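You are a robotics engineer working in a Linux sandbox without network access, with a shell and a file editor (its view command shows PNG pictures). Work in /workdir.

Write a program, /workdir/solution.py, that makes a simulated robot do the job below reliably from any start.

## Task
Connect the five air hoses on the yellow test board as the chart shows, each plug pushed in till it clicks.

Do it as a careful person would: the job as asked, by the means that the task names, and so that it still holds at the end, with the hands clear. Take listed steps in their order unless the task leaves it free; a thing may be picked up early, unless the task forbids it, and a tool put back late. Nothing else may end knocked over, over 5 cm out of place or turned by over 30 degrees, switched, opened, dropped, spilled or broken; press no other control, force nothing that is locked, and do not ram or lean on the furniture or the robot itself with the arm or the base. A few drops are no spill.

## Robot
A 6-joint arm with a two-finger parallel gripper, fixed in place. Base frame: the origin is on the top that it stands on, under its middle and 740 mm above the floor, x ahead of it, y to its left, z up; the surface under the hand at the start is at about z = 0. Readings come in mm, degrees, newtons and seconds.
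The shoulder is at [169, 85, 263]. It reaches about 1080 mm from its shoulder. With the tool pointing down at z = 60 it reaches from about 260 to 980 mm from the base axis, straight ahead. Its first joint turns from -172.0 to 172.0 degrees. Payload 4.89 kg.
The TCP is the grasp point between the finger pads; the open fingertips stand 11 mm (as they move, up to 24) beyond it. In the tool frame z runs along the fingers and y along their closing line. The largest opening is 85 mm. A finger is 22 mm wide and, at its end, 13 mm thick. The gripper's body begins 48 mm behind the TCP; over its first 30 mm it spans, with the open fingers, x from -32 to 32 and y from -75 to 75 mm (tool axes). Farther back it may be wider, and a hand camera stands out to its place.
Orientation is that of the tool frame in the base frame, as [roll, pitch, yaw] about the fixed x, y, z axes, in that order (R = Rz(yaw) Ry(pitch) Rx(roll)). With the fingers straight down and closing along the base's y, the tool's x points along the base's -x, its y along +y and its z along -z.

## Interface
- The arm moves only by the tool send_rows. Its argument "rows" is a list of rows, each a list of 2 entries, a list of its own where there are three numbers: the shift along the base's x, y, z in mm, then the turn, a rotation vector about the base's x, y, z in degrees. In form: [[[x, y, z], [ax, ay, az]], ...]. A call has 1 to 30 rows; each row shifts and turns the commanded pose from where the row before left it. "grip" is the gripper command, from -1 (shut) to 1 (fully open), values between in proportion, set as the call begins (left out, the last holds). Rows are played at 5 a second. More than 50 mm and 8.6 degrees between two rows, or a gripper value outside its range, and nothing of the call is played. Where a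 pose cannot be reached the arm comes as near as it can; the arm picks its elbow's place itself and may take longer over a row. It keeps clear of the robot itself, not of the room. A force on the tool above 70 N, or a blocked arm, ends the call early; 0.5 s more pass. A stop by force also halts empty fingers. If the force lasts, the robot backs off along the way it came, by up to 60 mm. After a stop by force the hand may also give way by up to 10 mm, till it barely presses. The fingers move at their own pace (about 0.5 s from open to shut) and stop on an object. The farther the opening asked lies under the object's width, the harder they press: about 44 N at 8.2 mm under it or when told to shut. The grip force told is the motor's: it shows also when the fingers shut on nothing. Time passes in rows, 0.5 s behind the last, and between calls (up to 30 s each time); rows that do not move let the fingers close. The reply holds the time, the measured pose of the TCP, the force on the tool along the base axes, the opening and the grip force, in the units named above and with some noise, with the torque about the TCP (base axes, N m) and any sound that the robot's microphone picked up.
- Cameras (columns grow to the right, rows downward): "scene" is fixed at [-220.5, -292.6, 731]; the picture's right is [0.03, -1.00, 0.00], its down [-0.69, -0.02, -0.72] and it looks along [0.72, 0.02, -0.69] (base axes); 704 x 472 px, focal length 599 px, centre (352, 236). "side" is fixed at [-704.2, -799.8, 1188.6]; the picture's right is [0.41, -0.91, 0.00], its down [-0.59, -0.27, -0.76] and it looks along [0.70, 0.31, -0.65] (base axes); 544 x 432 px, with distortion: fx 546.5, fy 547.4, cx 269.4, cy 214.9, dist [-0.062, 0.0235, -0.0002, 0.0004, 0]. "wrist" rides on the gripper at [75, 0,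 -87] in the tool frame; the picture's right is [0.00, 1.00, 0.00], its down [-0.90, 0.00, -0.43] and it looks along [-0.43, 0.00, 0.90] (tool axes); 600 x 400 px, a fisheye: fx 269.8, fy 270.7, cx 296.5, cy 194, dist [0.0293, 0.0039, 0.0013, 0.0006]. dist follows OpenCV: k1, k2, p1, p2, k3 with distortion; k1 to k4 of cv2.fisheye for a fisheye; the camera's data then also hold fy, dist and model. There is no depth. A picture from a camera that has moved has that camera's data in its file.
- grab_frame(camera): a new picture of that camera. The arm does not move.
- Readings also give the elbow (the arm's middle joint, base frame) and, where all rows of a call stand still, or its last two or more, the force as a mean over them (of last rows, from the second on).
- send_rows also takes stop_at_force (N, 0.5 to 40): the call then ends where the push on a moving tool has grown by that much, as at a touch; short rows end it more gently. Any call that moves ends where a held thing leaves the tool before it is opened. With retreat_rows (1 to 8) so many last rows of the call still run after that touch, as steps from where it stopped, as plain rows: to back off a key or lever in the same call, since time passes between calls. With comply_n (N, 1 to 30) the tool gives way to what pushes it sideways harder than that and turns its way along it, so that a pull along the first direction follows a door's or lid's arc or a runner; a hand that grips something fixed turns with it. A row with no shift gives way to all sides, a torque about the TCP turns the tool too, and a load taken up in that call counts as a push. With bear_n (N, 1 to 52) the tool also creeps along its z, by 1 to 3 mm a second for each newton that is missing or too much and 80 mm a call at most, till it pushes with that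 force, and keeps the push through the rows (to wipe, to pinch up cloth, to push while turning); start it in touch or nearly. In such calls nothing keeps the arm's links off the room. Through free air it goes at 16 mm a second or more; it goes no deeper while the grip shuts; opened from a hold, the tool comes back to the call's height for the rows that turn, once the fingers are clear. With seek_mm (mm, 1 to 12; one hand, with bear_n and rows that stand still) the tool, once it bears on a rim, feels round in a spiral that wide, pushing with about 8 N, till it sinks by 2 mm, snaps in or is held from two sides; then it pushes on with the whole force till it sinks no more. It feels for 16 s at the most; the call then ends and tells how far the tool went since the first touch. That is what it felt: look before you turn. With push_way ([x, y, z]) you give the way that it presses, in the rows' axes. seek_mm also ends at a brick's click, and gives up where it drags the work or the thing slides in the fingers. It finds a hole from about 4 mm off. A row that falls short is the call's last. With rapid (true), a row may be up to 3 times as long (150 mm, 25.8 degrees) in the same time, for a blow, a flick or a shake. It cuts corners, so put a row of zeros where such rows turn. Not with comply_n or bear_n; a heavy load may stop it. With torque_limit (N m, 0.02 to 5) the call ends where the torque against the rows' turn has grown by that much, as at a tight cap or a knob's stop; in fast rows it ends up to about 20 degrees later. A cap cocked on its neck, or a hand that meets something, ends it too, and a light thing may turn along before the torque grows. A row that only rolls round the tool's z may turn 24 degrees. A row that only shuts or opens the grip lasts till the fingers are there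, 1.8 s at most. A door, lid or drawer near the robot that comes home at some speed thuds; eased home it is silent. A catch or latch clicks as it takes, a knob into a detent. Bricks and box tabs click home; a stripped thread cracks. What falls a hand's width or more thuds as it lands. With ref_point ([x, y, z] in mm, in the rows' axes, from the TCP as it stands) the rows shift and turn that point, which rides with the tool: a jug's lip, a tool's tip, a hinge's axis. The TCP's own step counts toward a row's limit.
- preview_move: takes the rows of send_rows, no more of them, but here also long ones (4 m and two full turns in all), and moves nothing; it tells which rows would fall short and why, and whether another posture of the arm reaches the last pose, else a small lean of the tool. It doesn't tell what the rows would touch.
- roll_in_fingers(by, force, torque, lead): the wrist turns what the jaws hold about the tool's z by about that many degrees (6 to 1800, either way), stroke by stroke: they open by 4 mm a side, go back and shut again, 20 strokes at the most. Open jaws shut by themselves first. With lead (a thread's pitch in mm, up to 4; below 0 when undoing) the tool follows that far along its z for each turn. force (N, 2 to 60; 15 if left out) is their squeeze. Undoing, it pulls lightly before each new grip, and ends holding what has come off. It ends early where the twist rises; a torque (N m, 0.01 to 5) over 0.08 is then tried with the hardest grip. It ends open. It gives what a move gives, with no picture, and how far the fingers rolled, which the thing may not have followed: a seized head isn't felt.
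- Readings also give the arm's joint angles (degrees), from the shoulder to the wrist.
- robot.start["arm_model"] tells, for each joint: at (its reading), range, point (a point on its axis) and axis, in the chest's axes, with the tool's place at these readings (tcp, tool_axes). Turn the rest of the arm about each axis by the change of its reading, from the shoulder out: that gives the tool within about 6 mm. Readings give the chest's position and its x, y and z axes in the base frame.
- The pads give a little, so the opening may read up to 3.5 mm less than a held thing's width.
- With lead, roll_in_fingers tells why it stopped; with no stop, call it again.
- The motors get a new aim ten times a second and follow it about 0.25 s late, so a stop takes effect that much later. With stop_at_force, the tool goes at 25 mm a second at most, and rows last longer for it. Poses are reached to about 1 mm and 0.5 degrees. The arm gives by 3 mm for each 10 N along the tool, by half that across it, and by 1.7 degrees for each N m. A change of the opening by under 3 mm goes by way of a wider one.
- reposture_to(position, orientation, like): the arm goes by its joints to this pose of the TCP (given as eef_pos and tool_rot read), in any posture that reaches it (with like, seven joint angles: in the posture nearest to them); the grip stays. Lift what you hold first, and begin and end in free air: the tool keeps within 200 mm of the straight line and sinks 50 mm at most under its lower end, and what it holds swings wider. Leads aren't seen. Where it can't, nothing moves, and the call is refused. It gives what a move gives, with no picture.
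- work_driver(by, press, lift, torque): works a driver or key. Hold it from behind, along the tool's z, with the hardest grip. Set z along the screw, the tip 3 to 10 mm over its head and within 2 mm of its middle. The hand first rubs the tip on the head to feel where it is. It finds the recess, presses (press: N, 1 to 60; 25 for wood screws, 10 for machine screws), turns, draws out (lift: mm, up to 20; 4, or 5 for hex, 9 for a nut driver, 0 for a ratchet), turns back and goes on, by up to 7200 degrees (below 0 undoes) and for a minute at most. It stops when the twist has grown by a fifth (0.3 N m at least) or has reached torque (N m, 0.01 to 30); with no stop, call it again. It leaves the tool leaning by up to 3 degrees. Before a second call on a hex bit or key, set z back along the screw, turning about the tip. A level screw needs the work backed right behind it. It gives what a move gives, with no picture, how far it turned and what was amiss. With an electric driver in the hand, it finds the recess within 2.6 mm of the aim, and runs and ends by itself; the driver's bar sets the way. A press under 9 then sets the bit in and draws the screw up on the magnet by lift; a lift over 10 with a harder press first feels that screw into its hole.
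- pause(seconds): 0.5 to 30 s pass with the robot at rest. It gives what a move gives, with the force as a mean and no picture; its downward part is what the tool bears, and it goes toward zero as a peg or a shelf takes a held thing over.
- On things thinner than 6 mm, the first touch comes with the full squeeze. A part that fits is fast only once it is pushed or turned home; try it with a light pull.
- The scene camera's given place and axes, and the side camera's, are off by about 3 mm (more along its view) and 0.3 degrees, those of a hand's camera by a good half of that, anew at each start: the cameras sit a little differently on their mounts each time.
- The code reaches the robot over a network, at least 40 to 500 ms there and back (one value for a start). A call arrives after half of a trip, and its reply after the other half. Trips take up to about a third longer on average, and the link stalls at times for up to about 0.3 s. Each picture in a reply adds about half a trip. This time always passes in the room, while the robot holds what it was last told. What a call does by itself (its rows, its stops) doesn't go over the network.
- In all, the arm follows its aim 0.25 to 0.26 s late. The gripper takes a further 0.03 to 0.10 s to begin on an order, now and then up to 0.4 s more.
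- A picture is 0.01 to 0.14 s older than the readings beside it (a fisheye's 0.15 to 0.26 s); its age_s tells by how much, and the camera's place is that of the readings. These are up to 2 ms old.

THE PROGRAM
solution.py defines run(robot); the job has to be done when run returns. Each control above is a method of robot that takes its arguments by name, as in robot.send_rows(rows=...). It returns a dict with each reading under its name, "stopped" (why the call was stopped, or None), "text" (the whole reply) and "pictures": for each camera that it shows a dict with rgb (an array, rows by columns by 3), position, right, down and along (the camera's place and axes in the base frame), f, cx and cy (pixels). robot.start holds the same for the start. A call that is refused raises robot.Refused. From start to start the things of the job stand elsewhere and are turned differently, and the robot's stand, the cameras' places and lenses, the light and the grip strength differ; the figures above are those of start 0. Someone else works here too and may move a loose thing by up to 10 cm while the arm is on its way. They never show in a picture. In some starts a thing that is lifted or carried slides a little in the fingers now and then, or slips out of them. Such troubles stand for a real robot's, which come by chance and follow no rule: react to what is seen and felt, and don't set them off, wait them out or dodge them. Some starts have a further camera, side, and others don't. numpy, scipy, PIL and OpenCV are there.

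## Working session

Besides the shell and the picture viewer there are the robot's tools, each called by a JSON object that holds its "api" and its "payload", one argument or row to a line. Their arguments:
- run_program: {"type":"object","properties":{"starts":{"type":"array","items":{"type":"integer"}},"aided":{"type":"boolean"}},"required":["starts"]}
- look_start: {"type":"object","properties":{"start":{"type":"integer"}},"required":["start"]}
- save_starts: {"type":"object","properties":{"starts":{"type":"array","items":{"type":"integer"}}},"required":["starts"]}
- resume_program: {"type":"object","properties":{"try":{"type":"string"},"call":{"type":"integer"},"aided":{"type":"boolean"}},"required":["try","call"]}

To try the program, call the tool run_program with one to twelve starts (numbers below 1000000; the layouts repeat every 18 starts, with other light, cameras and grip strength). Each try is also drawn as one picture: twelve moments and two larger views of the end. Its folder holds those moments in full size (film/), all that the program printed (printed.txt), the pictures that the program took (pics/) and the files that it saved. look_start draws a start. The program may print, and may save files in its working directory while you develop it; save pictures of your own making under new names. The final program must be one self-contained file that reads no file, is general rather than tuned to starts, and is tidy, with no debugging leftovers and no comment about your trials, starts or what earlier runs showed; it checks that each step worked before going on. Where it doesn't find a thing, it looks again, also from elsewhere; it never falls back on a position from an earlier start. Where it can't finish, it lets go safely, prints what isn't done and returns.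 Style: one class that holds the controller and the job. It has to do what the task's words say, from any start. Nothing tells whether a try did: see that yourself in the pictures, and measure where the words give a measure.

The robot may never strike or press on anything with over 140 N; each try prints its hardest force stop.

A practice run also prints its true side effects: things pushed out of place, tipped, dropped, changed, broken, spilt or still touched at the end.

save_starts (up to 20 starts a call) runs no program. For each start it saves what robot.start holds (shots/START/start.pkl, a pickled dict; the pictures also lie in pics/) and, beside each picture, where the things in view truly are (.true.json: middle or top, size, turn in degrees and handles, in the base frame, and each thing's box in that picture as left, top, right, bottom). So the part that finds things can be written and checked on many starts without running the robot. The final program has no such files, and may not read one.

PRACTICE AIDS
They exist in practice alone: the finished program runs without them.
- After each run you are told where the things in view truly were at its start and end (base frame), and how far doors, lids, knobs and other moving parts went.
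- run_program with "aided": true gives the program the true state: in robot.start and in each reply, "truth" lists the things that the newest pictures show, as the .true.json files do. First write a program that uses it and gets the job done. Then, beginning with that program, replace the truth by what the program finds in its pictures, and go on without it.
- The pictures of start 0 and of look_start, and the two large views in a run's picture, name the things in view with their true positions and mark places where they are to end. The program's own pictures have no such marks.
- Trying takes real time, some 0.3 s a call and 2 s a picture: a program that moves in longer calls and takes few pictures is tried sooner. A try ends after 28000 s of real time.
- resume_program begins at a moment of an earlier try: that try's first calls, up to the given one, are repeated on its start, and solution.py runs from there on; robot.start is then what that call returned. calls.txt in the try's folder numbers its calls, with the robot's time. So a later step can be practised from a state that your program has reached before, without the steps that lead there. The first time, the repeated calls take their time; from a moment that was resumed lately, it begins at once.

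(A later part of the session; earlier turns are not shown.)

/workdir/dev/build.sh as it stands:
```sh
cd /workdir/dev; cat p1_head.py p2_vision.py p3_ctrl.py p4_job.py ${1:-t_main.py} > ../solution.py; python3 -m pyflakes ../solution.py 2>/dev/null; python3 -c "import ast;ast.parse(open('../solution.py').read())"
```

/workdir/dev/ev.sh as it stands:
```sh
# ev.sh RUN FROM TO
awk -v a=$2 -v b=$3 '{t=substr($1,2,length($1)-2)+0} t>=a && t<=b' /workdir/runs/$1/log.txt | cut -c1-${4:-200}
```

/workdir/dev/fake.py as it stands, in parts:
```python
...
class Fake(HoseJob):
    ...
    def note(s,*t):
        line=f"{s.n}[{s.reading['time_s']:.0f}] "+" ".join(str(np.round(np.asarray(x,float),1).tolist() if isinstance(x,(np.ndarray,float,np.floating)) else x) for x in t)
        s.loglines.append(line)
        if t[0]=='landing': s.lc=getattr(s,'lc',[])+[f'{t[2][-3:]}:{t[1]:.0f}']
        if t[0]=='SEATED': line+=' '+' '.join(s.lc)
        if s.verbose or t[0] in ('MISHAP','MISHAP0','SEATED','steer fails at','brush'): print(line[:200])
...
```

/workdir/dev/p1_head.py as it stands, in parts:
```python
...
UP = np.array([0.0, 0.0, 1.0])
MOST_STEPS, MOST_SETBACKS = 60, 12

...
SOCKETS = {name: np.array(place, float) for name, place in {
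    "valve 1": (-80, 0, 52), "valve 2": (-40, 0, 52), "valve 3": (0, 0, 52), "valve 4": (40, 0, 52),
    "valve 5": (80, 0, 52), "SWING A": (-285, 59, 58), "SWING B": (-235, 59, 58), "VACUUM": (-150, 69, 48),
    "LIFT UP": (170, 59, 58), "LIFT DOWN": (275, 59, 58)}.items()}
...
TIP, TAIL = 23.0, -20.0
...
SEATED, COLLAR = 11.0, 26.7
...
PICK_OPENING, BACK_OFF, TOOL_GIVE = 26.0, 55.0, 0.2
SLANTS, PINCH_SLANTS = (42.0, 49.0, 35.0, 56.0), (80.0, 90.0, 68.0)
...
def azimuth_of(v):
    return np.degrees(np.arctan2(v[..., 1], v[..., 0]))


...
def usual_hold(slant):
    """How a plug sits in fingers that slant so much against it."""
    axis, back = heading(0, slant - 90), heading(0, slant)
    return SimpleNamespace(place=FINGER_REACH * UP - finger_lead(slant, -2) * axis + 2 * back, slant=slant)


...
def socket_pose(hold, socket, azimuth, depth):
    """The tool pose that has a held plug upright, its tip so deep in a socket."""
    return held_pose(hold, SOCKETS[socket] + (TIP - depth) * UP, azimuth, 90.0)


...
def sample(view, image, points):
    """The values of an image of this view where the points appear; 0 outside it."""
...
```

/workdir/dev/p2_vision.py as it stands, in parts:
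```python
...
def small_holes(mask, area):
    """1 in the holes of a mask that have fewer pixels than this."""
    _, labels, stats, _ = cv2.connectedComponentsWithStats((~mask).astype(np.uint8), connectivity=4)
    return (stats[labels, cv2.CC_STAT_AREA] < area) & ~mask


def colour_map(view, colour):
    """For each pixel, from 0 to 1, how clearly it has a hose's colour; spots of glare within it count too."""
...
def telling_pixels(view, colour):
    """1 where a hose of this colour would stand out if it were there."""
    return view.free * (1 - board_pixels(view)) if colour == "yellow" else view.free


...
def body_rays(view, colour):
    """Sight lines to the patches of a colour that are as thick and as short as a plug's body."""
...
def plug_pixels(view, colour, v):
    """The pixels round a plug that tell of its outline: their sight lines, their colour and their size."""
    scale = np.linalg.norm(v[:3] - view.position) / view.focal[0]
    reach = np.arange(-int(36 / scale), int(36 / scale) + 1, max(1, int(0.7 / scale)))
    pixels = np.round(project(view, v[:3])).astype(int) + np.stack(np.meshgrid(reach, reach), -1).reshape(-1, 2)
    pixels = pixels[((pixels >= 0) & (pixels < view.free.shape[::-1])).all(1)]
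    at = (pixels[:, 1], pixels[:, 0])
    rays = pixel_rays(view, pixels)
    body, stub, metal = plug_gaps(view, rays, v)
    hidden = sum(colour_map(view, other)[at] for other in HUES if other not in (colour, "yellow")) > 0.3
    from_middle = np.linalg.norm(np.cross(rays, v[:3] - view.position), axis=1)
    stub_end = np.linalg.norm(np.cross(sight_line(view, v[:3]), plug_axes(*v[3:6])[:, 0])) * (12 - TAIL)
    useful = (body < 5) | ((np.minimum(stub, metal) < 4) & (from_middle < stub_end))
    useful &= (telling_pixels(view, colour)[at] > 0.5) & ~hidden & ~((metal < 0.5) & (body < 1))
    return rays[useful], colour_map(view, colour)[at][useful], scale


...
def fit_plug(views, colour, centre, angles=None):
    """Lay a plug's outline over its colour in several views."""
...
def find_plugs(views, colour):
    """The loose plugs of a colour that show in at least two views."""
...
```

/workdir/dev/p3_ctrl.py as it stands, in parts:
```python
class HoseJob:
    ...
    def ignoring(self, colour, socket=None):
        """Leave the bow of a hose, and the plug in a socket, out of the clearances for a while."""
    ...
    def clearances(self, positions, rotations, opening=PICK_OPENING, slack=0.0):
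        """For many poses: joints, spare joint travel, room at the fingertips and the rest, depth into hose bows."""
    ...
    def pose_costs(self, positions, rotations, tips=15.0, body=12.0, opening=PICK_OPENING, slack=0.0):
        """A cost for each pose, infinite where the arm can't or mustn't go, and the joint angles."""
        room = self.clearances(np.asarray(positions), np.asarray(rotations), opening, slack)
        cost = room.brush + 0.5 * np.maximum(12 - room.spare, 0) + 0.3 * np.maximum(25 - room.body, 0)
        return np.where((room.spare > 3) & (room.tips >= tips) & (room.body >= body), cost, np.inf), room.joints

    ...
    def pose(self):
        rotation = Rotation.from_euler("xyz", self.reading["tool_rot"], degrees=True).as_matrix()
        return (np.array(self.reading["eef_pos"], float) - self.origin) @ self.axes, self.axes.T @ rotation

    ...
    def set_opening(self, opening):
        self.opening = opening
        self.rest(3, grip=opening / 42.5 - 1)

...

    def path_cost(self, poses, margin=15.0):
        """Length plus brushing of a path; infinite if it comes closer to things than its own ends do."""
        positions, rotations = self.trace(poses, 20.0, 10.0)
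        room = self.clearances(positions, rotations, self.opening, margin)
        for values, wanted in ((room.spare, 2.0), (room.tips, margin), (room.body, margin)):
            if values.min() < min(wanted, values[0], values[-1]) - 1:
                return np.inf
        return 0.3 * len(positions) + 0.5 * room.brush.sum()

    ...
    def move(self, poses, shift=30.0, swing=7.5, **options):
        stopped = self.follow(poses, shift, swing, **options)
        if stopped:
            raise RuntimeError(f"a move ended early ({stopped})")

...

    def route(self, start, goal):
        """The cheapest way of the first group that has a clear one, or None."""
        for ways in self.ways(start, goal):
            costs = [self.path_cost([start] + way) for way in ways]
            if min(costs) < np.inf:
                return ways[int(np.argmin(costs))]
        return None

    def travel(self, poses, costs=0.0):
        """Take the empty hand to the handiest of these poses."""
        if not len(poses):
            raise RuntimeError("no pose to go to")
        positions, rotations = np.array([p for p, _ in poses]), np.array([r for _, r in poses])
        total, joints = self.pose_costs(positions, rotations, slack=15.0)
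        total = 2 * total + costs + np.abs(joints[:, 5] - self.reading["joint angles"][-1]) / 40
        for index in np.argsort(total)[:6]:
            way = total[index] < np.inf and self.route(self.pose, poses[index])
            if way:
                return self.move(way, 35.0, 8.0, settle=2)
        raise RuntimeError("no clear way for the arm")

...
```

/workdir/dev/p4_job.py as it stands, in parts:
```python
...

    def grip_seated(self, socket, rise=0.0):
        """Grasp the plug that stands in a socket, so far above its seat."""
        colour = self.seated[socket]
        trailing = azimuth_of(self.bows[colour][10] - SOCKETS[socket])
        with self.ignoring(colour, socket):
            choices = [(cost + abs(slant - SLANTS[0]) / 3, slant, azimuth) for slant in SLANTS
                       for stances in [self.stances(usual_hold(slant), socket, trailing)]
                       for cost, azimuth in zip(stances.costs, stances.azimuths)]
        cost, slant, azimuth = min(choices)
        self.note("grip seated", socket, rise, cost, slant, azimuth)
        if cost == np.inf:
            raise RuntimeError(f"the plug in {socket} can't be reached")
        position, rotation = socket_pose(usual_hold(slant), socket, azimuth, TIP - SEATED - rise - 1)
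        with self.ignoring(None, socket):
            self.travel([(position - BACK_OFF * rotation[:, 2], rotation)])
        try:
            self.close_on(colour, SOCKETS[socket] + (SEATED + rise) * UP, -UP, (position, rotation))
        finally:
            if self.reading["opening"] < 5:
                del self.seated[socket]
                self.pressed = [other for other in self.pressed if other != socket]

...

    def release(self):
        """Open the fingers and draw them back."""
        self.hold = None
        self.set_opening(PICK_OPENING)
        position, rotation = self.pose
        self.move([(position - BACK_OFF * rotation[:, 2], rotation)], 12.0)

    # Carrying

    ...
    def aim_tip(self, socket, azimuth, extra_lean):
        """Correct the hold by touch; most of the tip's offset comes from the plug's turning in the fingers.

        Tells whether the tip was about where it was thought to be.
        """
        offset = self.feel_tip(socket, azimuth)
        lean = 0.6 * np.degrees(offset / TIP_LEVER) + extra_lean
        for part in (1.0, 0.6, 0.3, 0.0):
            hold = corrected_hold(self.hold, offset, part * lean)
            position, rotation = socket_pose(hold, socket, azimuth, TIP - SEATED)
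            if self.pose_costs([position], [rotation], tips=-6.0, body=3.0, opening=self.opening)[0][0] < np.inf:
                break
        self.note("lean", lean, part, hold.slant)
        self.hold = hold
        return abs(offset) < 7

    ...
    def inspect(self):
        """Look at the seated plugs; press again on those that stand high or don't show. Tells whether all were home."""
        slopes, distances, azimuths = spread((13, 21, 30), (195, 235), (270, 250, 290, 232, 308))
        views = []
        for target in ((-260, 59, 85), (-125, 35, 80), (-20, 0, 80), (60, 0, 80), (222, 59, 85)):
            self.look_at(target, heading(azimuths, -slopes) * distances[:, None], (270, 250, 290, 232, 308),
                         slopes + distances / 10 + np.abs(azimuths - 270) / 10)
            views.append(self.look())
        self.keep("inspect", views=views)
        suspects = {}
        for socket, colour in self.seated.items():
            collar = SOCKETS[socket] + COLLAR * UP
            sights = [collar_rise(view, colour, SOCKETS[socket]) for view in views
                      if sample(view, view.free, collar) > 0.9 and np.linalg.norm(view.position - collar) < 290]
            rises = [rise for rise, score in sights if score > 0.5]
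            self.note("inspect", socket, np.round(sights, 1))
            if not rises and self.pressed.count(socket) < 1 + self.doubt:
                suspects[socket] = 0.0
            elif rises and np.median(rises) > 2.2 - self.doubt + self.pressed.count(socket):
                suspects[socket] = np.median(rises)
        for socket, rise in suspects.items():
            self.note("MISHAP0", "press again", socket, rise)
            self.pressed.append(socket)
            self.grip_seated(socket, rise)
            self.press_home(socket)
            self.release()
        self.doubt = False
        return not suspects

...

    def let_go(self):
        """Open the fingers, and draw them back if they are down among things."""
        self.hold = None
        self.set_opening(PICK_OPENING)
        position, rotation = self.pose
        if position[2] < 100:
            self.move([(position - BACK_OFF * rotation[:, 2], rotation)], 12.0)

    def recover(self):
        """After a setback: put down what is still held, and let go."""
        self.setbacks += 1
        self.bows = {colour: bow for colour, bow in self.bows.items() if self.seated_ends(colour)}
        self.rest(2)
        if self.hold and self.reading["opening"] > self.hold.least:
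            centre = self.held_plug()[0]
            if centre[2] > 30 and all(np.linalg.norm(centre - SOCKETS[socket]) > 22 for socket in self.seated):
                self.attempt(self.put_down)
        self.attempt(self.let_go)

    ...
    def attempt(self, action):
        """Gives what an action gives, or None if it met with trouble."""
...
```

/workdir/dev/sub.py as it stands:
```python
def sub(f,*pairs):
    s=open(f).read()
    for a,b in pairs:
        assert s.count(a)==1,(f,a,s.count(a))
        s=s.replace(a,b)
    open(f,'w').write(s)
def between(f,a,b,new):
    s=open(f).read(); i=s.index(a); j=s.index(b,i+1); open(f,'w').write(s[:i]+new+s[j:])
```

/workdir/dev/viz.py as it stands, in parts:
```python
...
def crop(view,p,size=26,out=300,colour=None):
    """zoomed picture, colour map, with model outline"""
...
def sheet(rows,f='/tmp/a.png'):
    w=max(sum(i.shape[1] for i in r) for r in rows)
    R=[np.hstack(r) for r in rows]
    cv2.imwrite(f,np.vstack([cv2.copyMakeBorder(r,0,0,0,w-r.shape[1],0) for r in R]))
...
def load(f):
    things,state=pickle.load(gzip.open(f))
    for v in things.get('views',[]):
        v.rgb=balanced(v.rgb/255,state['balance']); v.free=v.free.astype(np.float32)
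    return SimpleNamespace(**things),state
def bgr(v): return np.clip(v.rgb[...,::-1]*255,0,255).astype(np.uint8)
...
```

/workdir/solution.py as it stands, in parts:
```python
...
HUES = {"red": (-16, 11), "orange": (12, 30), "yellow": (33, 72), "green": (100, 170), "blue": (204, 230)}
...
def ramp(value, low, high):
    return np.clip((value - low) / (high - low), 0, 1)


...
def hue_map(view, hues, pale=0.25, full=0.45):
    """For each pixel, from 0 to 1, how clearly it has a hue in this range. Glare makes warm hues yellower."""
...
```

```bash
cd /workdir/dev; python3 - <<'E'
from sub import *
sub('p3_ctrl.py',('def route(self, start, goal):','def route(self, start, goal, margin):'),
('costs = [self.path_cost([start] + way) for way in ways]','costs = [self.path_cost([start] + way, margin) for way in ways]'),
('def path_cost(self, poses, margin=15.0):','def path_cost(self, poses, margin):'),
('''        for index in np.argsort(total)[:6]:
            way = total[index] < np.inf and self.route(self.pose, poses[index])
''','''        for margin, index in product((15.0, 5.0), np.argsort(total)[:6]):
            way = total[index] < np.inf and self.route(self.pose, poses[index], margin)
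'''))
sub('p1_head.py',('MOST_STEPS, MOST_SETBACKS = 60, 12','MOST_STEPS, MOST_SETBACKS = 80, 20'))
between('p4_job.py','    def release(self):','    # Carrying','''    def back_off(self):
        """Draw the open fingers back along themselves, rising too where the wrist would come near things."""
        position, rotation = self.pose
        ends = position - BACK_OFF * rotation[:, 2] + np.outer((0, 15, 30), UP)
        room = np.minimum(*[self.clearances(position + part * (ends - position), np.stack([rotation] * 3)).body
                            for part in (0.5, 1.0)])
        self.move([(ends[np.argmax(np.minimum(room, 12))], rotation)], 12.0)

    def release(self):
        """Open the fingers, and draw them back if they are down among things."""
        self.hold = None
        self.set_opening(PICK_OPENING)
        if self.pose[0][2] < 120:
            self.back_off()

''')
between('p4_job.py','    def let_go(self):','    def recover(self):','')
sub('p4_job.py',('self.attempt(self.let_go)','self.attempt(self.release)'),
('''            position, rotation = socket_pose(hold, socket, azimuth, TIP - SEATED)
            if self.pose_costs([position], [rotation], tips=-6.0, body=3.0, opening=self.opening)[0][0] < np.inf:
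                break
''','''            position, rotation = socket_pose(hold, socket, azimuth, TIP - SEATED)
            places = position - np.outer((0, 25, BACK_OFF), rotation[:, 2])
            if self.pose_costs(places, [rotation] * 3, tips=-6.0, body=3.0, opening=self.opening)[0].max() < np.inf:
                break
'''))
between('p4_job.py','    def grip_seated(self','        position, rotation = socket_pose(usual_hold(slant)','''    def seated_stance(self, socket):
        """The handiest way to grasp the plug that stands in a socket: its cost, the fingers' slant and the azimuth."""
        colour = self.seated[socket]
        trailing = azimuth_of(self.bows[colour][10] - SOCKETS[socket])
        with self.ignoring(colour, socket):
            return min((cost + abs(slant - SLANTS[0]) / 3, slant, azimuth) for slant in SLANTS
                       for stances in [self.stances(usual_hold(slant), socket, trailing)]
                       for cost, azimuth in zip(stances.costs, stances.azimuths))

    def grip_seated(self, socket, rise=0.0):
        """Grasp the plug that stands in a socket, so far above its seat."""
        colour = self.seated[socket]
        cost, slant, azimuth = self.seated_stance(socket)
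        self.note("grip seated", socket, rise, cost, slant, azimuth)
        if cost == np.inf:
            raise RuntimeError(f"the plug in {socket} can't be reached")
''')
sub('p4_job.py',('''            if not rises and self.pressed.count(socket) < 1 + self.doubt:
                suspects[socket] = 0.0
            elif rises and np.median(rises) > 2.2 - self.doubt + self.pressed.count(socket):
                suspects[socket] = np.median(rises)
''','''            play = 1.3 if self.doubt else 1.6 if self.seated_stance(socket)[0] < 40 else 2.8
            if not rises and self.pressed.count(socket) < 1 + self.doubt:
                suspects[socket] = 0.0
            elif rises and np.median(rises) > play + self.pressed.count(socket):
                suspects[socket] = np.median(rises)
'''))
E
sh build.sh; grep -n "release()" p4_job.py; python3 fake.py 3 2 | tail -30; for r in 63 69 50; do grep -B3 -A3 -E "missing|not at once" ../runs/026_start$r/log.txt | cut -c1-200; echo ------; done
```

```text
341:        self.release()
495:                return self.release()
738:            self.release()
2[471] press False 21.0 [-0.3, -0.1, -0.5] ['snap']
2[483] grasps blue[192, -165, 7]=2 blue[-188, -145, 7]=2
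2[483] moves   b192=2 b-188=2 b192a=35 b-188a=35
2[483] CHOSE blue  
2[496] grasp 2.0 {}
2[501] hold 14.0 0.0 [-4.5, 0.0, 21.6] 42.0
2[501] landing 80.0 valve 5 325.0 42.9
2[501] steer 53.2 [0, 0, 0, 15, 30, 60, 75, 90, 105, 120, 135, 150, 160, 160, 175, 190, 220, 235, 250, 260] 30.9
2[530] feel 1 True -0.3
2[530] lean -0.5 1.0 41.5
2[534] push False 7.0 [0.0, 0.0] [-0.3, -0.1, -0.5] ['snap']
2[538] press False 21.0 [-0.3, -0.1, -0.5] ['snap']
2[568] grasp 1.6 {}
2[574] hold 14.0 0.0 [-0.3, -0.0, 21.4] 49.0
2[574] steer 8.6 [325, 328, 320, 313, 306, 299, 291, 294, 295] 5.7
2[589] feel 1 True -0.3
2[589] lean -0.5 1.0 48.5
2[594] push False 7.0 [0.0, 0.0] [-0.3, -0.1, -0.5] ['snap']
2[598] press False 21.0 [-0.3, -0.1, -0.5] ['snap']
2[615] inspect valve 3 [[0.0, 1.0], [0.0, 1.0], [0.0, 1.0], [0.0, 1.0]]
2[615] inspect VACUUM [[0.0, 1.0], [0.0, 1.0]]
2[615] inspect valve 1 [[0.0, 1.0], [0.0, 1.0], [0.0, 1.0], [0.0, 1.0]]
2[615] inspect SWING A [[0.0, 1.0], [0.0, 1.0]]
2[615] inspect valve 2 [[0.0, 1.0], [0.0, 1.0], [0.0, 1.0], [0.0, 1.0]]
2[615] inspect SWING B [[0.0, 1.0], [0.0, 1.0]]
2[615] inspect valve 4 [[0.0, 1.0], [0.0, 1.0], [0.0, 1.0], [0.0, 1.0]]
2[615] inspect LIFT UP [[0.0, 1.0], [0.0, 1.0]]
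2[615] inspect valve 5 [[0.0, 1.0], [0.0, 1.0], [0.0, 1.0], [0.0, 1.0]]
2[615] inspect LIFT DOWN [[0.0, 1.0]]
2[618] SEATED 10 True setbacks 0 e 3:12 e 1:53 e 2:68 e 4:8 e 5:80
[173] push True 3.26 [-0.44, -0.24] [-0.4, -1.4, -3.4] []
[181] seek  it sank and bears again, or is h 10.53 [0.11, -1.05] ['snap']
[183] press True 10.5 [0.6, 0.3, 1.2] ['snap']
[197] MISHAP0 missing ['orange']
[217] grasps yellow[128, -159, 7]=2 green[-195, -35, 16]=18b green[172, -132, 7]=3 orange[87, -248, 7]=2 blue[104, -67, 7]=inf blue[-276, -60, 7]=51y
[217] moves   o87a=66 y128=81 g172a=99 g-195a=114 y128a=114 b-276=124 o>y g>b
[217] CHOSE orange aside 
--
[249] hold 14.0 34.6 [-4.38, -0.0, 21.07] 42.1
[249] lane 7.73 [105.0, -143.0, 4.0] 180
[249] steer 42.0 [0, 15, 15, 15, 15, 30, 45, 60, 75, 90, 105, 135, 165, 180, 180, 180, 180, 180] 20.1
[285] MISHAP0 missing ['yellow']
[305] grasps yellow[128, -161, 7]=2 green[-193, -36, 16]=17yb green[173, -132, 7]=3 orange[54, -147, 7]=22y blue[104, -67, 7]=inf blue[-274, -60, 7]=47
[305] moves   y128=36 g173a=68 y128a=69 g-193a=82 b-274=96 o54a=112 g>b
[305] CHOSE yellow  
--
[938] push True 2.14 [-0.6, -0.37] [-0.2, 0.0, -1.0] []
[942] seek  it sank and bears again, or is h 10.37 [-0.27, -1.07] ['snap']
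[944] press True 10.33 [-1.0, 0.0, 0.9] ['snap']
[952] MISHAP0 free end not at once 0
[979]  plug [344.8, 51.1, 15.1] [-2.0, 42.0, -8.0] [0.16, 0.17] -0.17 1.0 true off [-2.0, -0.6, 0.6, 1.6, 3.6]
[979] dear 27.51 27.28 {}
[979] MISHAP0 sweep blue 370.49 321.0 -0.56 3.0 34.0 280.0 0.0
------
[143] hold 14.2 40.7 [-4.72, -0.0, 22.74] 41.9
[143] lane 15.34 [101.28, -112.46, 4.0] 190
[143] steer 15.96 [165, 165, 165, 165, 165, 180, 180, 180, 180, 180, 180, 180, 190, 190, 190, 190, 190, 190] 18.6
[175] MISHAP0 missing ['red']
[203] grasps yellow[-300, -151, 7]=4 yellow[68, -56, 7]=inf green[76, -116, 7]=4 green[455, -137, 7]=5 orange[52, -160, 12]=14 orange[-327, -185, 7]=2 blue[136, -214, 7]=2 blue[-243, -233, 7]=2
[203] moves   y-300=102 b136a=133 b-243a=133 y-300a=135 o-327a=156 g76a=160
[203] CHOSE yellow  
--
[814] push True 2.49 [0.43, -0.06] [0.1, -0.6, -0.9] []
[818] seek  it sank and bears again, or is h 11.34 [0.22, -0.63] ['snap']
[820] press True 11.35 [-0.6, -0.3, 1.0] ['snap']
[828] MISHAP0 free end not at once 2
[868]  plug [222.4, -55.0, 15.4] [339.0, 46.0, -15.0] [0.14, 0.21, 0.19] 0.49 1.0 true off [-0.4, -0.7, 1.3, -0.0, 2.7]
[868] grasp 28.15 {}
[875] hold 14.0 40.8 [-2.3, 0.0, 22.05] 56.14
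------
[309] push True 1.44 [-0.31, -0.44] [0.9, 0.2, -1.0] []
[312] seek  it sank and bears again, or is h 11.19 [-0.57, -0.87] ['snap']
[315] press True 11.14 [1.2, 0.7, 0.6] ['snap']
[324] MISHAP0 free end not at once 2
[350]  plug [267.4, -173.8, 14.6] [313.0, 39.0, -4.0] [0.13, 0.15, 0.1] 0.58 1.0 true off [-1.7, -1.1, 0.3, -0.2, 2.2]
[350] grasp 0.47 {}
[357] hold 13.7 22.0 [-0.97, -0.0, 20.49] 42.25
--
[624] push True -0.6 [0.69, -0.12] [-0.7, -0.7, 1.0] []
[627] seek  it sank and bears again, or is h 10.41 [-0.63, -0.89] ['snap']
[629] press True 10.35 [0.2, 0.3, 0.9] ['snap']
[636] MISHAP0 free end not at once 2
[662]  plug [310.7, -127.8, 17.7] [311.0, 43.0, -30.0] [0.16, 0.13, 0.12] 0.18 1.0 true off [-1.3, -0.6, 0.6, 1.4, 4.5]
[662] grasp 1.63 {}
[669] hold 18.9 22.1 [0.59, 0.0, 19.37] 48.61
------
```

```bash
cd /workdir/dev; sh ev.sh 026_start69 20 175 250; sh ev.sh 026_start69 376 420 250; ls ../runs/026_start69/*{survey,wide}*; ls ../runs/026_start63/*{survey,wide}*; python3 - <<'E'
from viz import *
rows=[]
for f in ('026_start69/k0175_survey.pkl','026_start63/k0197_survey.pkl','026_start63/k0285_survey.pkl'):
    T,s=load('../runs/'+f)
    rows.append([bgr(v)[:330,50:550] for v in T.views])
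    print([(t['name'],((np.array(t['centre'])-s['origin'])@s['axes']).round().tolist()) for t in s['truth'] if 'plug' in t['name']])
sheet(rows)
E
```

```text
[23] calibration 31 0.13 [28.49, 479.57, 0.2] 90.0 [0.05, 0.75, -0.67, 0.12, -0.12, -0.02]
[36] grasps yellow[-300, -150, 7]=13g yellow[68, -56, 7]=inf green[62, -106, 7]=10 green[-316, -118, 7]=9 orange[-108, -173, 7]=2 orange[271, -183, 7]=2 red[50, -161, 7]=37o blue[-243, -233, 7]=2 blue[136, -215, 7]=16o
[36] moves  {'red'} g-316a=78 o-108a=78 o271a=78 g62a=79 b-243a=109 b136a=123 g>y r>y g>r
[36] CHOSE green aside 
[65]  plug [-316.1, -117.9, 7.5] [176.0, 2.0, -1.0] [0.12, 0.12, 0.1] 0.13 1.0 true off [-1.1, 0.7, -0.7, 0.9, -1.3]
[65] grasp 10.11 {'yellow': 5}
[72] hold 14.0 41.3 [-4.19, 0.0, 22.44] 49.1
[72] lane 3.74 [505.0, -119.0, 4.0] 180
[72] steer 26.3 [180, 180, 180, 180, 180, 180, 180, 180, 180, 180, 180, 180, 180, 180, 180, 180, 180, 180] 21.6
[107] grasps yellow[68, -56, 7]=inf yellow[-300, -151, 7]=2 green[76, -117, 7]=4 green[455, -137, 7]=5 orange[-108, -173, 7]=2 orange[272, -183, 7]=2 red[50, -161, 7]=38o blue[-243, -233, 7]=2 blue[136, -214, 7]=17o
[107] moves  {'red'} o-108a=41 o272a=41 r50=45 b-243a=72 r50a=76 b136a=87 r>y
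[107] CHOSE orange aside 
[136]  plug [-108.4, -173.3, 7.3] [176.0, -1.0, 4.0] [0.13, 0.15, 0.12] 0.51 1.0 true off [-1.3, 0.3, -0.6, 1.0, -1.0]
[136] grasp 2.04 {}
[143] hold 14.2 40.7 [-4.72, -0.0, 22.74] 41.9
[143] lane 15.34 [101.28, -112.46, 4.0] 190
[143] steer 15.96 [165, 165, 165, 165, 165, 180, 180, 180, 180, 180, 180, 180, 190, 190, 190, 190, 190, 190] 18.6
[175] MISHAP0 missing ['red']
[382] grasps green[76, -117, 7]=22o green[455, -138, 7]=6 orange[63, -147, 13]=17gr orange[-315, -184, 7]=2 red[49, -168, 7]=55o blue[-243, -233, 7]=2 blue[136, -215, 7]=2
[382] moves  {'red'} o-315a=68 o63a=83 b-243a=100 b136a=100 r~-130a=104 g455=122 o>r
[382] CHOSE orange aside 
[406]  plug [-313.6, -183.9, 7.2] [184.0, 1.0, 4.0] [0.13, 0.14, 0.12] 0.52 1.0 true off [-1.5, 0.6, -0.4, 2.5, -1.8]
[406] grasp 2.04 {}
[412] touch [-2.05, -1.76, -1.29]
[414] hold 14.1 41.0 [-1.86, 0.0, 24.48] 41.8
[414] lane 5.94 [101.28, -88.46, 4.0] 190
[414] steer 16.72 [180, 180, 180, 195, 195, 195, 195, 195, 195, 195, 195, 195, 190, 190, 190, 190, 190, 190] 16.2
../runs/026_start69/k0036_survey.pkl
../runs/026_start69/k0107_survey.pkl
../runs/026_start69/k0175_survey.pkl
../runs/026_start69/k0203_wide.pkl
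../runs/026_start69/k0382_survey.pkl
../runs/026_start69/k0445_survey.pkl
../runs/026_start69/k0507_survey.pkl
../runs/026_start69/k0569_survey.pkl
../runs/026_start69/k0741_survey.pkl
../runs/026_start69/k0837_survey.pkl
../runs/026_start69/k0930_survey.pkl
../runs/026_start69/k1075_survey.pkl
../runs/026_start63/k0036_survey.pkl
../runs/026_start63/k0197_survey.pkl
../runs/026_start63/k0217_wide.pkl
../runs/026_start63/k0285_survey.pkl
../runs/026_start63/k0305_wide.pkl
../runs/026_start63/k0481_survey.pkl
../runs/026_start63/k0659_survey.pkl
../runs/026_start63/k0864_survey.pkl
../runs/026_start63/k0962_survey.pkl
[('green hose plug', [74.0, -118.0, 8.0]), ('green hose plug', [455.0, -138.0, 7.0]), ('orange hose plug', [-327.0, -186.0, 7.0]), ('orange hose plug', [54.0, -161.0, 11.0]), ('yellow hose plug', [-301.0, -152.0, 7.0]), ('yellow hose plug', [69.0, -57.0, 7.0]), ('red hose plug', [-186.0, 117.0, 36.0]), ('red hose plug', [36.0, -181.0, 7.0]), ('blue hose plug', [-244.0, -234.0, 7.0]), ('blue hose plug', [137.0, -216.0, 7.0])]
[('green hose plug', [-196.0, -35.0, 16.0]), ('green hose plug', [172.0, -132.0, 7.0]), ('orange hose plug', [-288.0, -184.0, 7.0]), ('orange hose plug', [88.0, -248.0, 7.0]), ('yellow hose plug', [-242.0, -244.0, 7.0]), ('yellow hose plug', [128.0, -160.0, 7.0]), ('red hose plug', [170.0, 59.0, 67.0]), ('red hose plug', [40.0, 1.0, 61.0]), ('blue hose plug', [-277.0, -59.0, 7.0]), ('blue hose plug', [105.0, -67.0, 7.0])]
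[('green hose plug', [-195.0, -35.0, 16.0]), ('green hose plug', [173.0, -133.0, 7.0]), ('orange hose plug', [54.0, -147.0, 7.0]), ('orange hose plug', [-327.0, -143.0, 8.0]), ('yellow hose plug', [-242.0, -244.0, 7.0]), ('yellow hose plug', [129.0, -162.0, 7.0]), ('red hose plug', [170.0, 59.0, 67.0]), ('red hose plug', [40.0, 1.0, 61.0]), ('blue hose plug', [-277.0, -59.0, 7.0]), ('blue hose plug', [105.0, -67.0, 7.0])]
```

View /tmp/a.png

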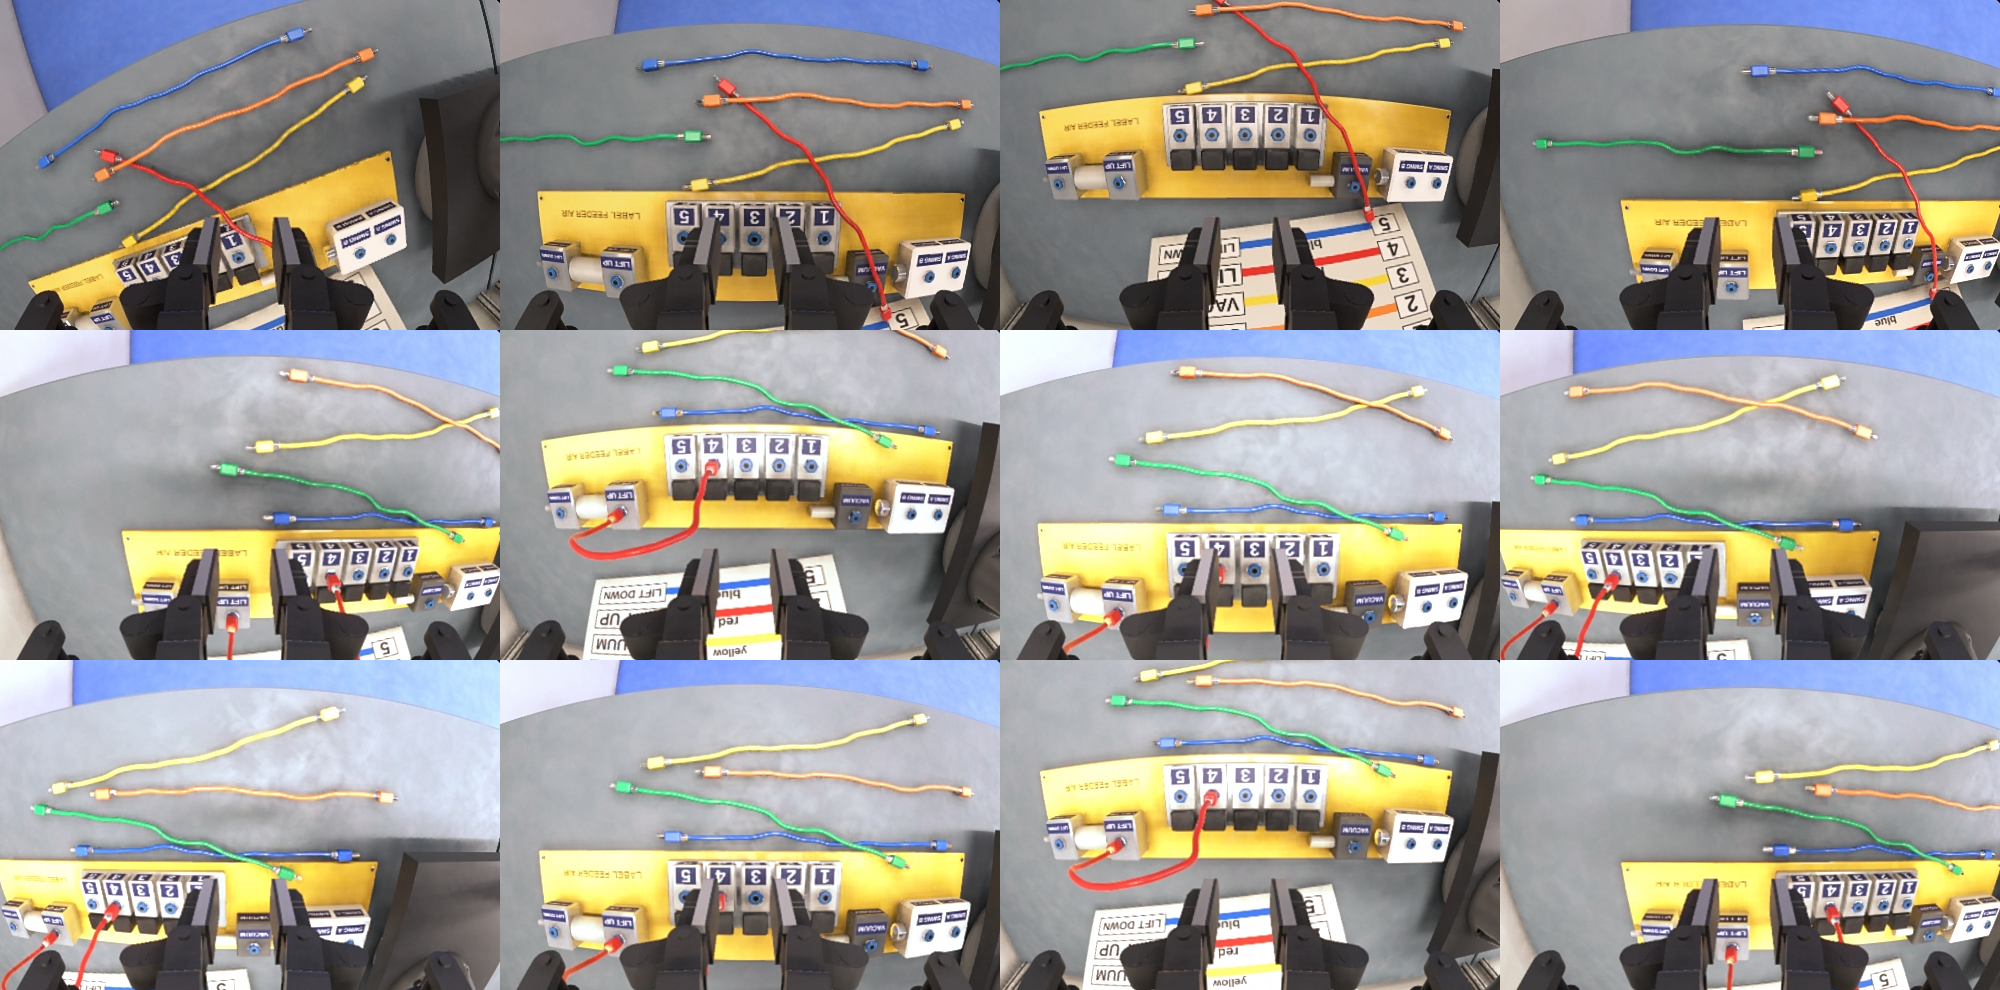

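```bash
cd /workdir/dev; cat > o43.py <<'E'
from viz import *
import sys
rows=[]
for f,c in (('026_start63/k0197_survey.pkl','orange'),('026_start63/k0285_survey.pkl','yellow')):
    T,s=load('../runs/'+f)
    P=[((np.array(t['centre'])-s['origin'])@s['axes']) for t in s['truth'] if t['name']==c+' hose plug']
    print([len(body_rays(v,c)) for v in T.views],[ (p.centre,p.errors) for p in find_plugs(T.views,c)])
    for p in P:
        pl=fit_plug(T.views,c,p); print(c,p,pl and (pl.centre,pl.angles,np.array(pl.errors),pl.grow,pl.stub))
        r=[]
        for v in T.views:
            r+=crop(v,pl,30,200)
            print('   ',sample(v,v.free,p),sample(v,v.rgb,pl.centre+5*UP),cv2.cvtColor(sample(v,v.rgb,pl.centre+5*UP)[None,None],cv2.COLOR_RGB2HSV)[0,0])
        rows.append(r)
sheet(rows)
E
python3 o43.py
```

```text
[3, 4, 2, 1] []
orange [-287.58 -184.19    7.18] (array([-288.1 , -184.44,    0.96]), array([168.59,  14.57,  31.67]), array([0.27, 0.25, 0.25, 0.25]), np.float64(-0.7148971464728495), np.float32(0.9988553))
    1.0 [0.99 0.94 0.79] [44.66  0.21  0.99]
    1.0 [1.   0.94 0.7 ] [47.77  0.3   1.  ]
    1.0 [1.  1.  0.8] [59.93  0.2   1.  ]
    1.0 [1.   1.   0.86] [60.06  0.14  1.  ]
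orange [  88.39 -248.37    7.18] (array([  88.45, -247.92,    2.56]), array([350.94,   7.19, -21.61]), array([0.25, 0.23, 0.3 ]), np.float64(-0.7073315592437807), np.float32(1.0))
    1.0 [1.   1.   0.89] [59.91  0.11  1.  ]
    0.0 [0. 0. 0.] [0. 0. 0.]
    1.0 [1.   0.98 0.72] [54.93  0.28  1.  ]
    1.0 [1.   0.9  0.65] [43.12  0.35  1.  ]
[0, 0, 1, 4] []
yellow [-241.6  -244.21    7.18] (array([-240.64, -242.88,    0.16]), array([201.07,   0.5 ,   3.07]), array([0.21, 0.25, 0.25]), np.float64(-1.499509751945113), np.float32(0.5376238))
    1.0 [1. 1. 1.] [153.35   0.     1.  ]
    1.0 [1.   1.   0.89] [59.91  0.11  1.  ]
    0.0 [0. 0. 0.] [0. 0. 0.]
    1.0 [1.   1.   0.79] [60.    0.21  1.  ]
yellow [ 129.44 -162.39    7.18] (array([ 128.52, -160.87,    2.02]), array([  2.81,   8.74, -16.89]), array([0.24, 0.24, 0.22, 0.22]), np.float64(-0.43247471703073637), np.float32(0.8768481))
    1.0 [1.   1.   0.87] [59.62  0.13  1.  ]
    1.0 [1.  1.  0.8] [60.   0.2  1. ]
    1.0 [1.   1.   0.83] [59.47  0.17  1.  ]
    1.0 [1.   1.   0.93] [59.96  0.07  1.  ]
```

View /tmp/a.png

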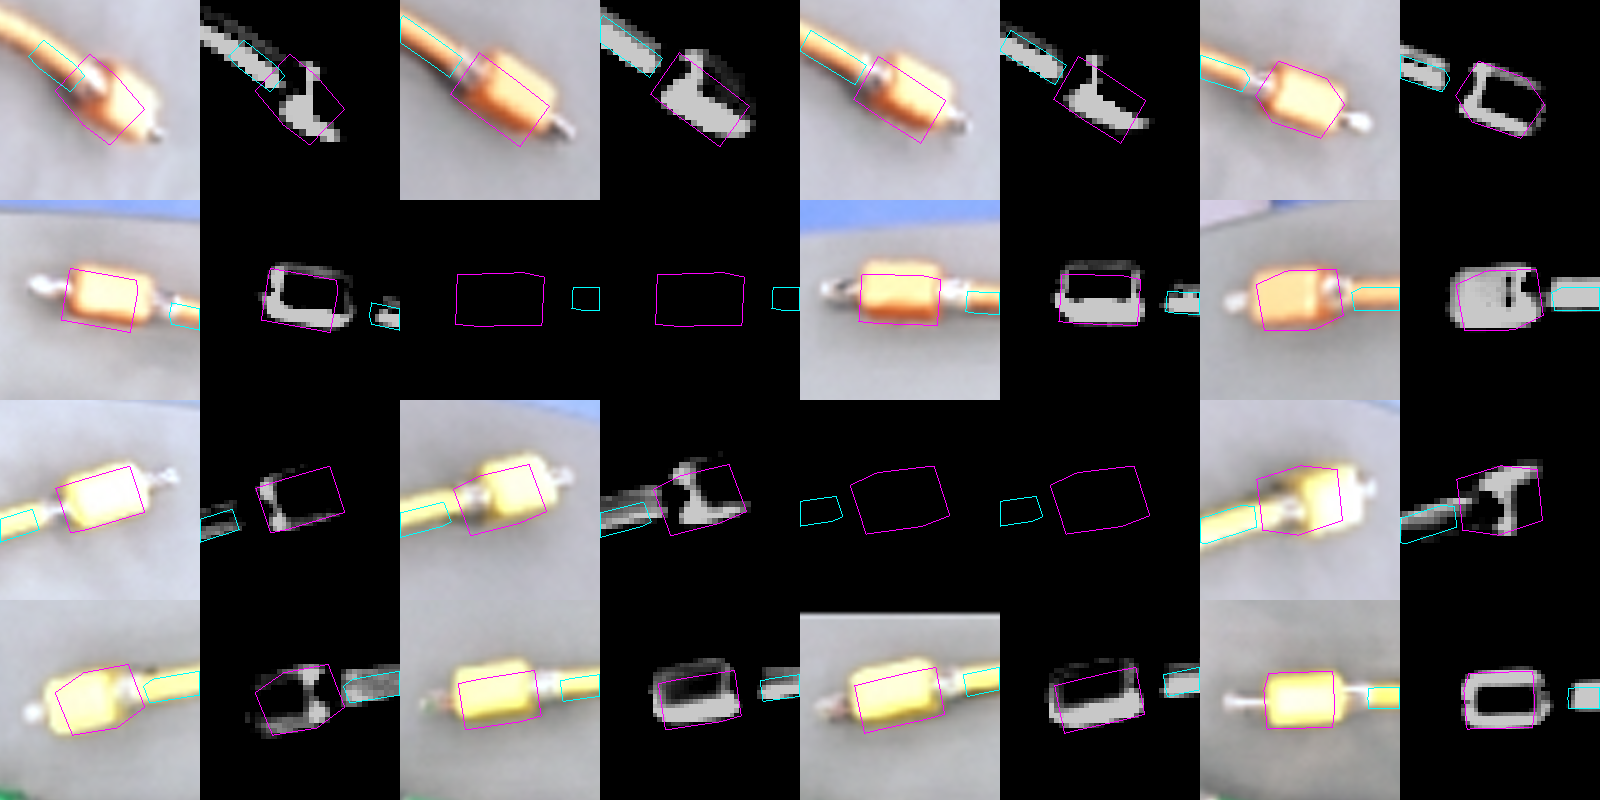

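```bash
cd /workdir/dev; cp ../solution.py /tmp/sol_old.py; python3 - <<'E'
from sub import *
between('p2_vision.py','def colour_map','def telling_pixels','''def colour_map(view, colour):
    """For each pixel, from 0 to 1, how clearly it has a hose's colour.

    Glare turns all warm colours pale yellow, so it is given to the one that borders on it.
    """
    if colour not in view.colours:
        maps = {name: hue_map(view, hues, 0.17, 0.35) for name, hues in HUES.items()}
        red, green, blue = cv2.split(view.rgb)
        glare = ramp(red, 0.93, 0.98) * ramp(green, 0.8, 0.9)
        votes = {name: sum(cv2.GaussianBlur(maps[name] * (1 - glare), (0, 0), blur) for blur in (1.5, 5))
                 for name in ("red", "orange", "yellow")}
        most = np.maximum.reduce(list(votes.values()))
        for name, vote in votes.items():
            tint = ramp(red - blue, 0.06, 0.16) * (vote == most)
            maps[name] += glare * ramp(most, 0.003, 0.01) * (tint - maps[name])
        for name, shown in maps.items():
            shown[small_holes(shown > 0.9, 600) & (view.rgb.max(2) > 0.96)] = 1
        view.colours.update(maps)
    return view.colours[colour]


''')
E
sh build.sh; python3 o43.py | grep -v "^    "
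```

```text
[7, 5, 6, 2] [(array([  87.06, -248.02,    6.57]), [np.float64(0.11593424268382534), np.float64(0.13167139229811087), np.float64(0.16214989113611608)]), (array([-286.85, -184.8 ,    4.9 ]), [np.float64(0.22711017792222452), np.float64(0.15902113918801686), np.float64(0.1626235808694293), np.float64(0.15214591296779756)])]
orange [-287.58 -184.19    7.18] (array([-286.87, -184.78,    4.95]), array([167.32,   9.34,  -3.02]), array([0.23, 0.16, 0.16, 0.15]), np.float64(0.06568159295231178), np.float32(0.9997238))
orange [  88.39 -248.37    7.18] (array([  86.93, -248.07,    6.6 ]), array([351.79,   2.99,  -8.92]), array([0.12, 0.12, 0.15]), np.float64(0.5017091154991042), np.float32(0.9999556))
[1, 1, 2, 6] [(array([ 127.98, -161.47,    7.23]), [np.float64(0.16797522221470776), np.float64(0.11749342112293705), np.float64(0.1524056291979262), np.float64(0.15477193887181234)])]
yellow [-241.6  -244.21    7.18] (array([-239.79, -243.28,    2.85]), array([200.45,  12.33,  -7.8 ]), array([0.18, 0.19, 0.27]), np.float64(-0.3599348231679859), np.float32(0.9872693))
yellow [ 129.44 -162.39    7.18] (array([ 127.97, -161.47,    7.23]), array([ 2.96, -1.01, -6.48]), array([0.17, 0.12, 0.15, 0.15]), np.float64(0.5129579552908223), np.float32(1.0))
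```

View /tmp/a.png

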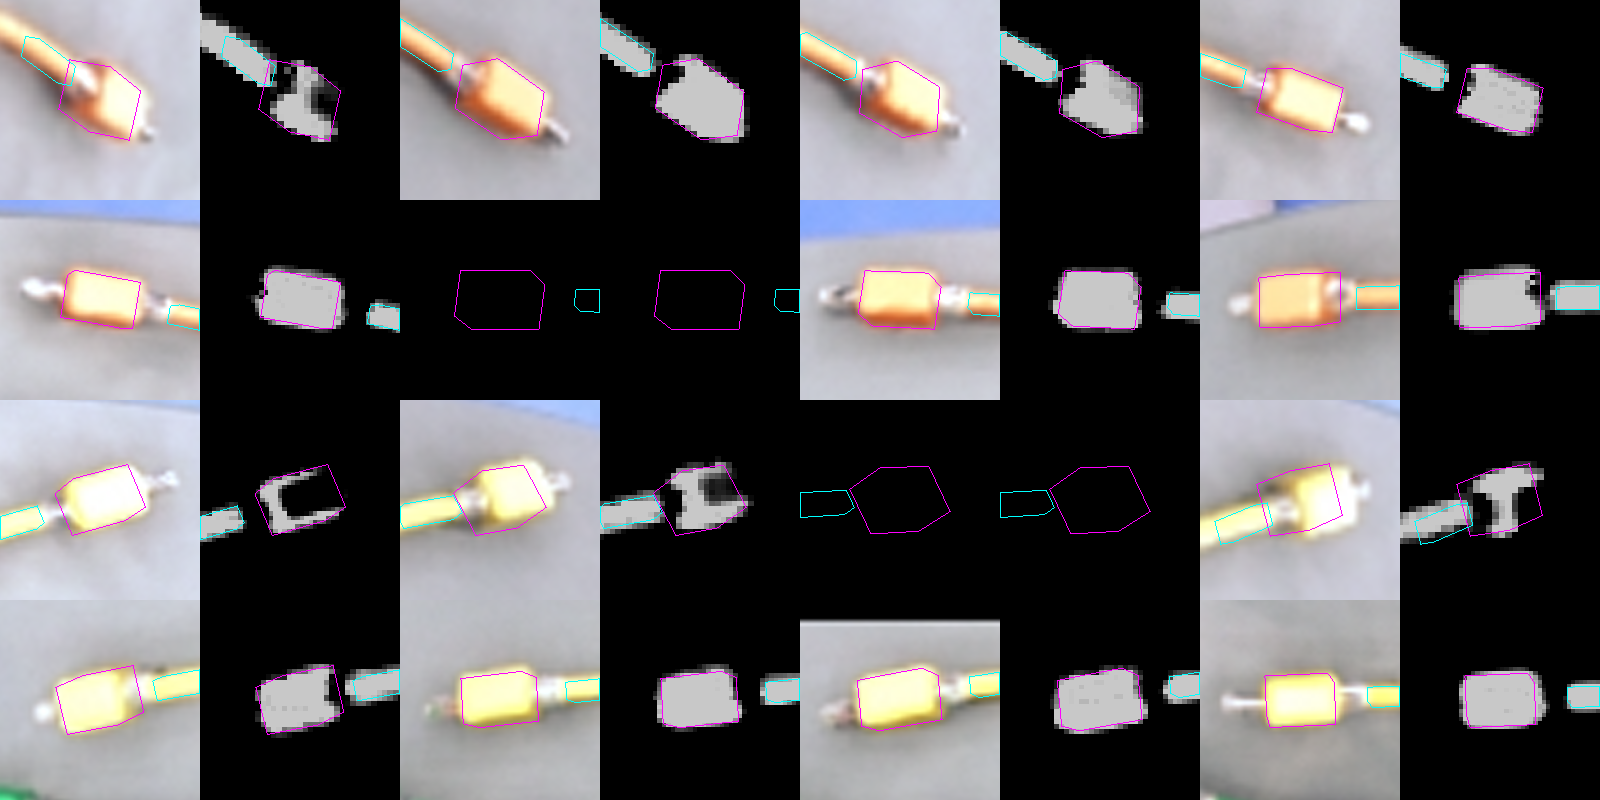

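```bash
cd /workdir/dev; cp ../solution.py /tmp/sol_mid.py; python3 - <<'E'
from sub import *
sub('p2_vision.py',('''    return rays[useful], colour_map(view, colour)[at][useful], scale''','''    useful &= (view.rgb[at].min(1) < 0.9) | (colour_map(view, colour)[at] > 0.9)
    return rays[useful], colour_map(view, colour)[at][useful], scale'''))
E
sh build.sh; cp ../solution.py /tmp/sol_new.py
cat > o44.py <<'E'
import sys; sys.path.insert(0,'/tmp')
from viz import *
import importlib,copy
mods={k:importlib.import_module('sol_'+k) for k in sys.argv[3:]}
kind,part=sys.argv[1],int(sys.argv[2])
res=[]
fs=sorted(glob.glob(f'../runs/02[1-9]*/k*{kind}.pkl'))
for f in fs[part::2]:
    T,s=load(f)
    if not s.get('truth'): continue
    G=0
    for v in T.views:
        r,g,b=cv2.split(v.rgb); G+=((r>0.96)&(g>0.85)&(r-b>0.08)&(telling_pixels(v,'yellow')>0.5)&(np.indices(r.shape)[0]<230)).sum()
    cols=[T.plug.colour] if kind=='take' and T.plug else ['red','orange','yellow'] if kind!='take' else []
    if kind!='take' and hash(f)%3 and G<800: continue
    for c in cols:
        if kind!='take' and c in s['seated'].values(): continue
        P=[((np.array(t['centre'])-s['origin'])@s['axes']) for t in s['truth'] if t['name']==c+' hose plug']
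        if kind=='take' and c not in ('red','orange','yellow'): continue
        out={}
        for k,m in mods.items():
            V=[SimpleNamespace(**{**vars(v),'colours':{}}) for v in T.views]
            pl=[m.fit_plug(V,c,T.plug.centre,T.plug.angles)] if kind=='take' else m.find_plugs(V,c)
            out[k]=[(p.centre+2.5*p.axis*0.4,p.sound,max(p.errors)) for p in pl if p]
        res.append((f,c,P,out,G))
pickle.dump(res,open(f'/tmp/r44_{kind}{part}.pkl','wb'))
E
cat > o45.py <<'E'
from viz import *
for kind in ('take','survey'):
    R=sum([pickle.load(open(f'/tmp/r44_{kind}{i}.pkl','rb')) for i in (0,1)],[])
    print(kind,len(R))
    for k in R[0][3]:
        E=[];found=tot=false=0
        for f,c,P,out,G in R:
            P=np.array(P).reshape(-1,3); L=[q for q in out[k] if q[1]]
            d=[(q[0]-P[np.linalg.norm(P-q[0],axis=1).argmin()]) for q in L] if len(P) else []
            for q,e in zip(L,d):
                if np.linalg.norm(e)>10: false+=1; print('   false',k,f[8:],c,q[0])
                else: E.append(e); found+=1
            tot+=1 if kind=='take' else ((P[:,1]<100)&(P[:,2]>0)).sum() if len(P) else 0
        E=np.array(E); n=np.linalg.norm(E,axis=1)
        print(k,'found',found,'of',tot,'false',false,'mean',E.mean(0),'sd',E.std(0),'>2.5:',(n>2.5).sum(),'>4:',(n>4).sum())
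E
export OMP_NUM_THREADS=1; for k in take survey; do (timeout 280 python3 o44.py $k 0 old mid new & timeout 280 python3 o44.py $k 1 old mid new; wait); done; python3 o45.py
```

```text
Traceback (most recent call last):
  File "/workdir/dev/o45.py", line 3, in <module>
    R=sum([pickle.load(open(f'/tmp/r44_{kind}{i}.pkl','rb')) for i in (0,1)],[])
                       ~~~~^^^^^^^^^^^^^^^^^^^^^^^^^^^^^^^^
FileNotFoundError: [Errno 2] No such file or directory: '/tmp/r44_take0.pkl'
```

```bash
cd /workdir/dev; sed -i "s/    if kind!='take' and hash(f)%3 and G<800: continue/    if G<(300 if kind=='take' else 500) and sum(map(ord,f))%6: continue/; s/^res=\[\]/res=[]; cv2.setNumThreads(1)/" o44.py; export OMP_NUM_THREADS=1 OPENBLAS_NUM_THREADS=1; ls ../runs/02[1-9]*/k*take.pkl | wc -l;  ls ../runs/02[1-9]*/k*survey.pkl | wc -l; time (for k in take survey; do (python3 o44.py $k 0 old mid new & python3 o44.py $k 1 old mid new; wait); done); python3 o45.py
```

```text
409
267
Still running in the background as job /tmp/bash_jobs.1000/083b9e10196e (pid 7919).
```

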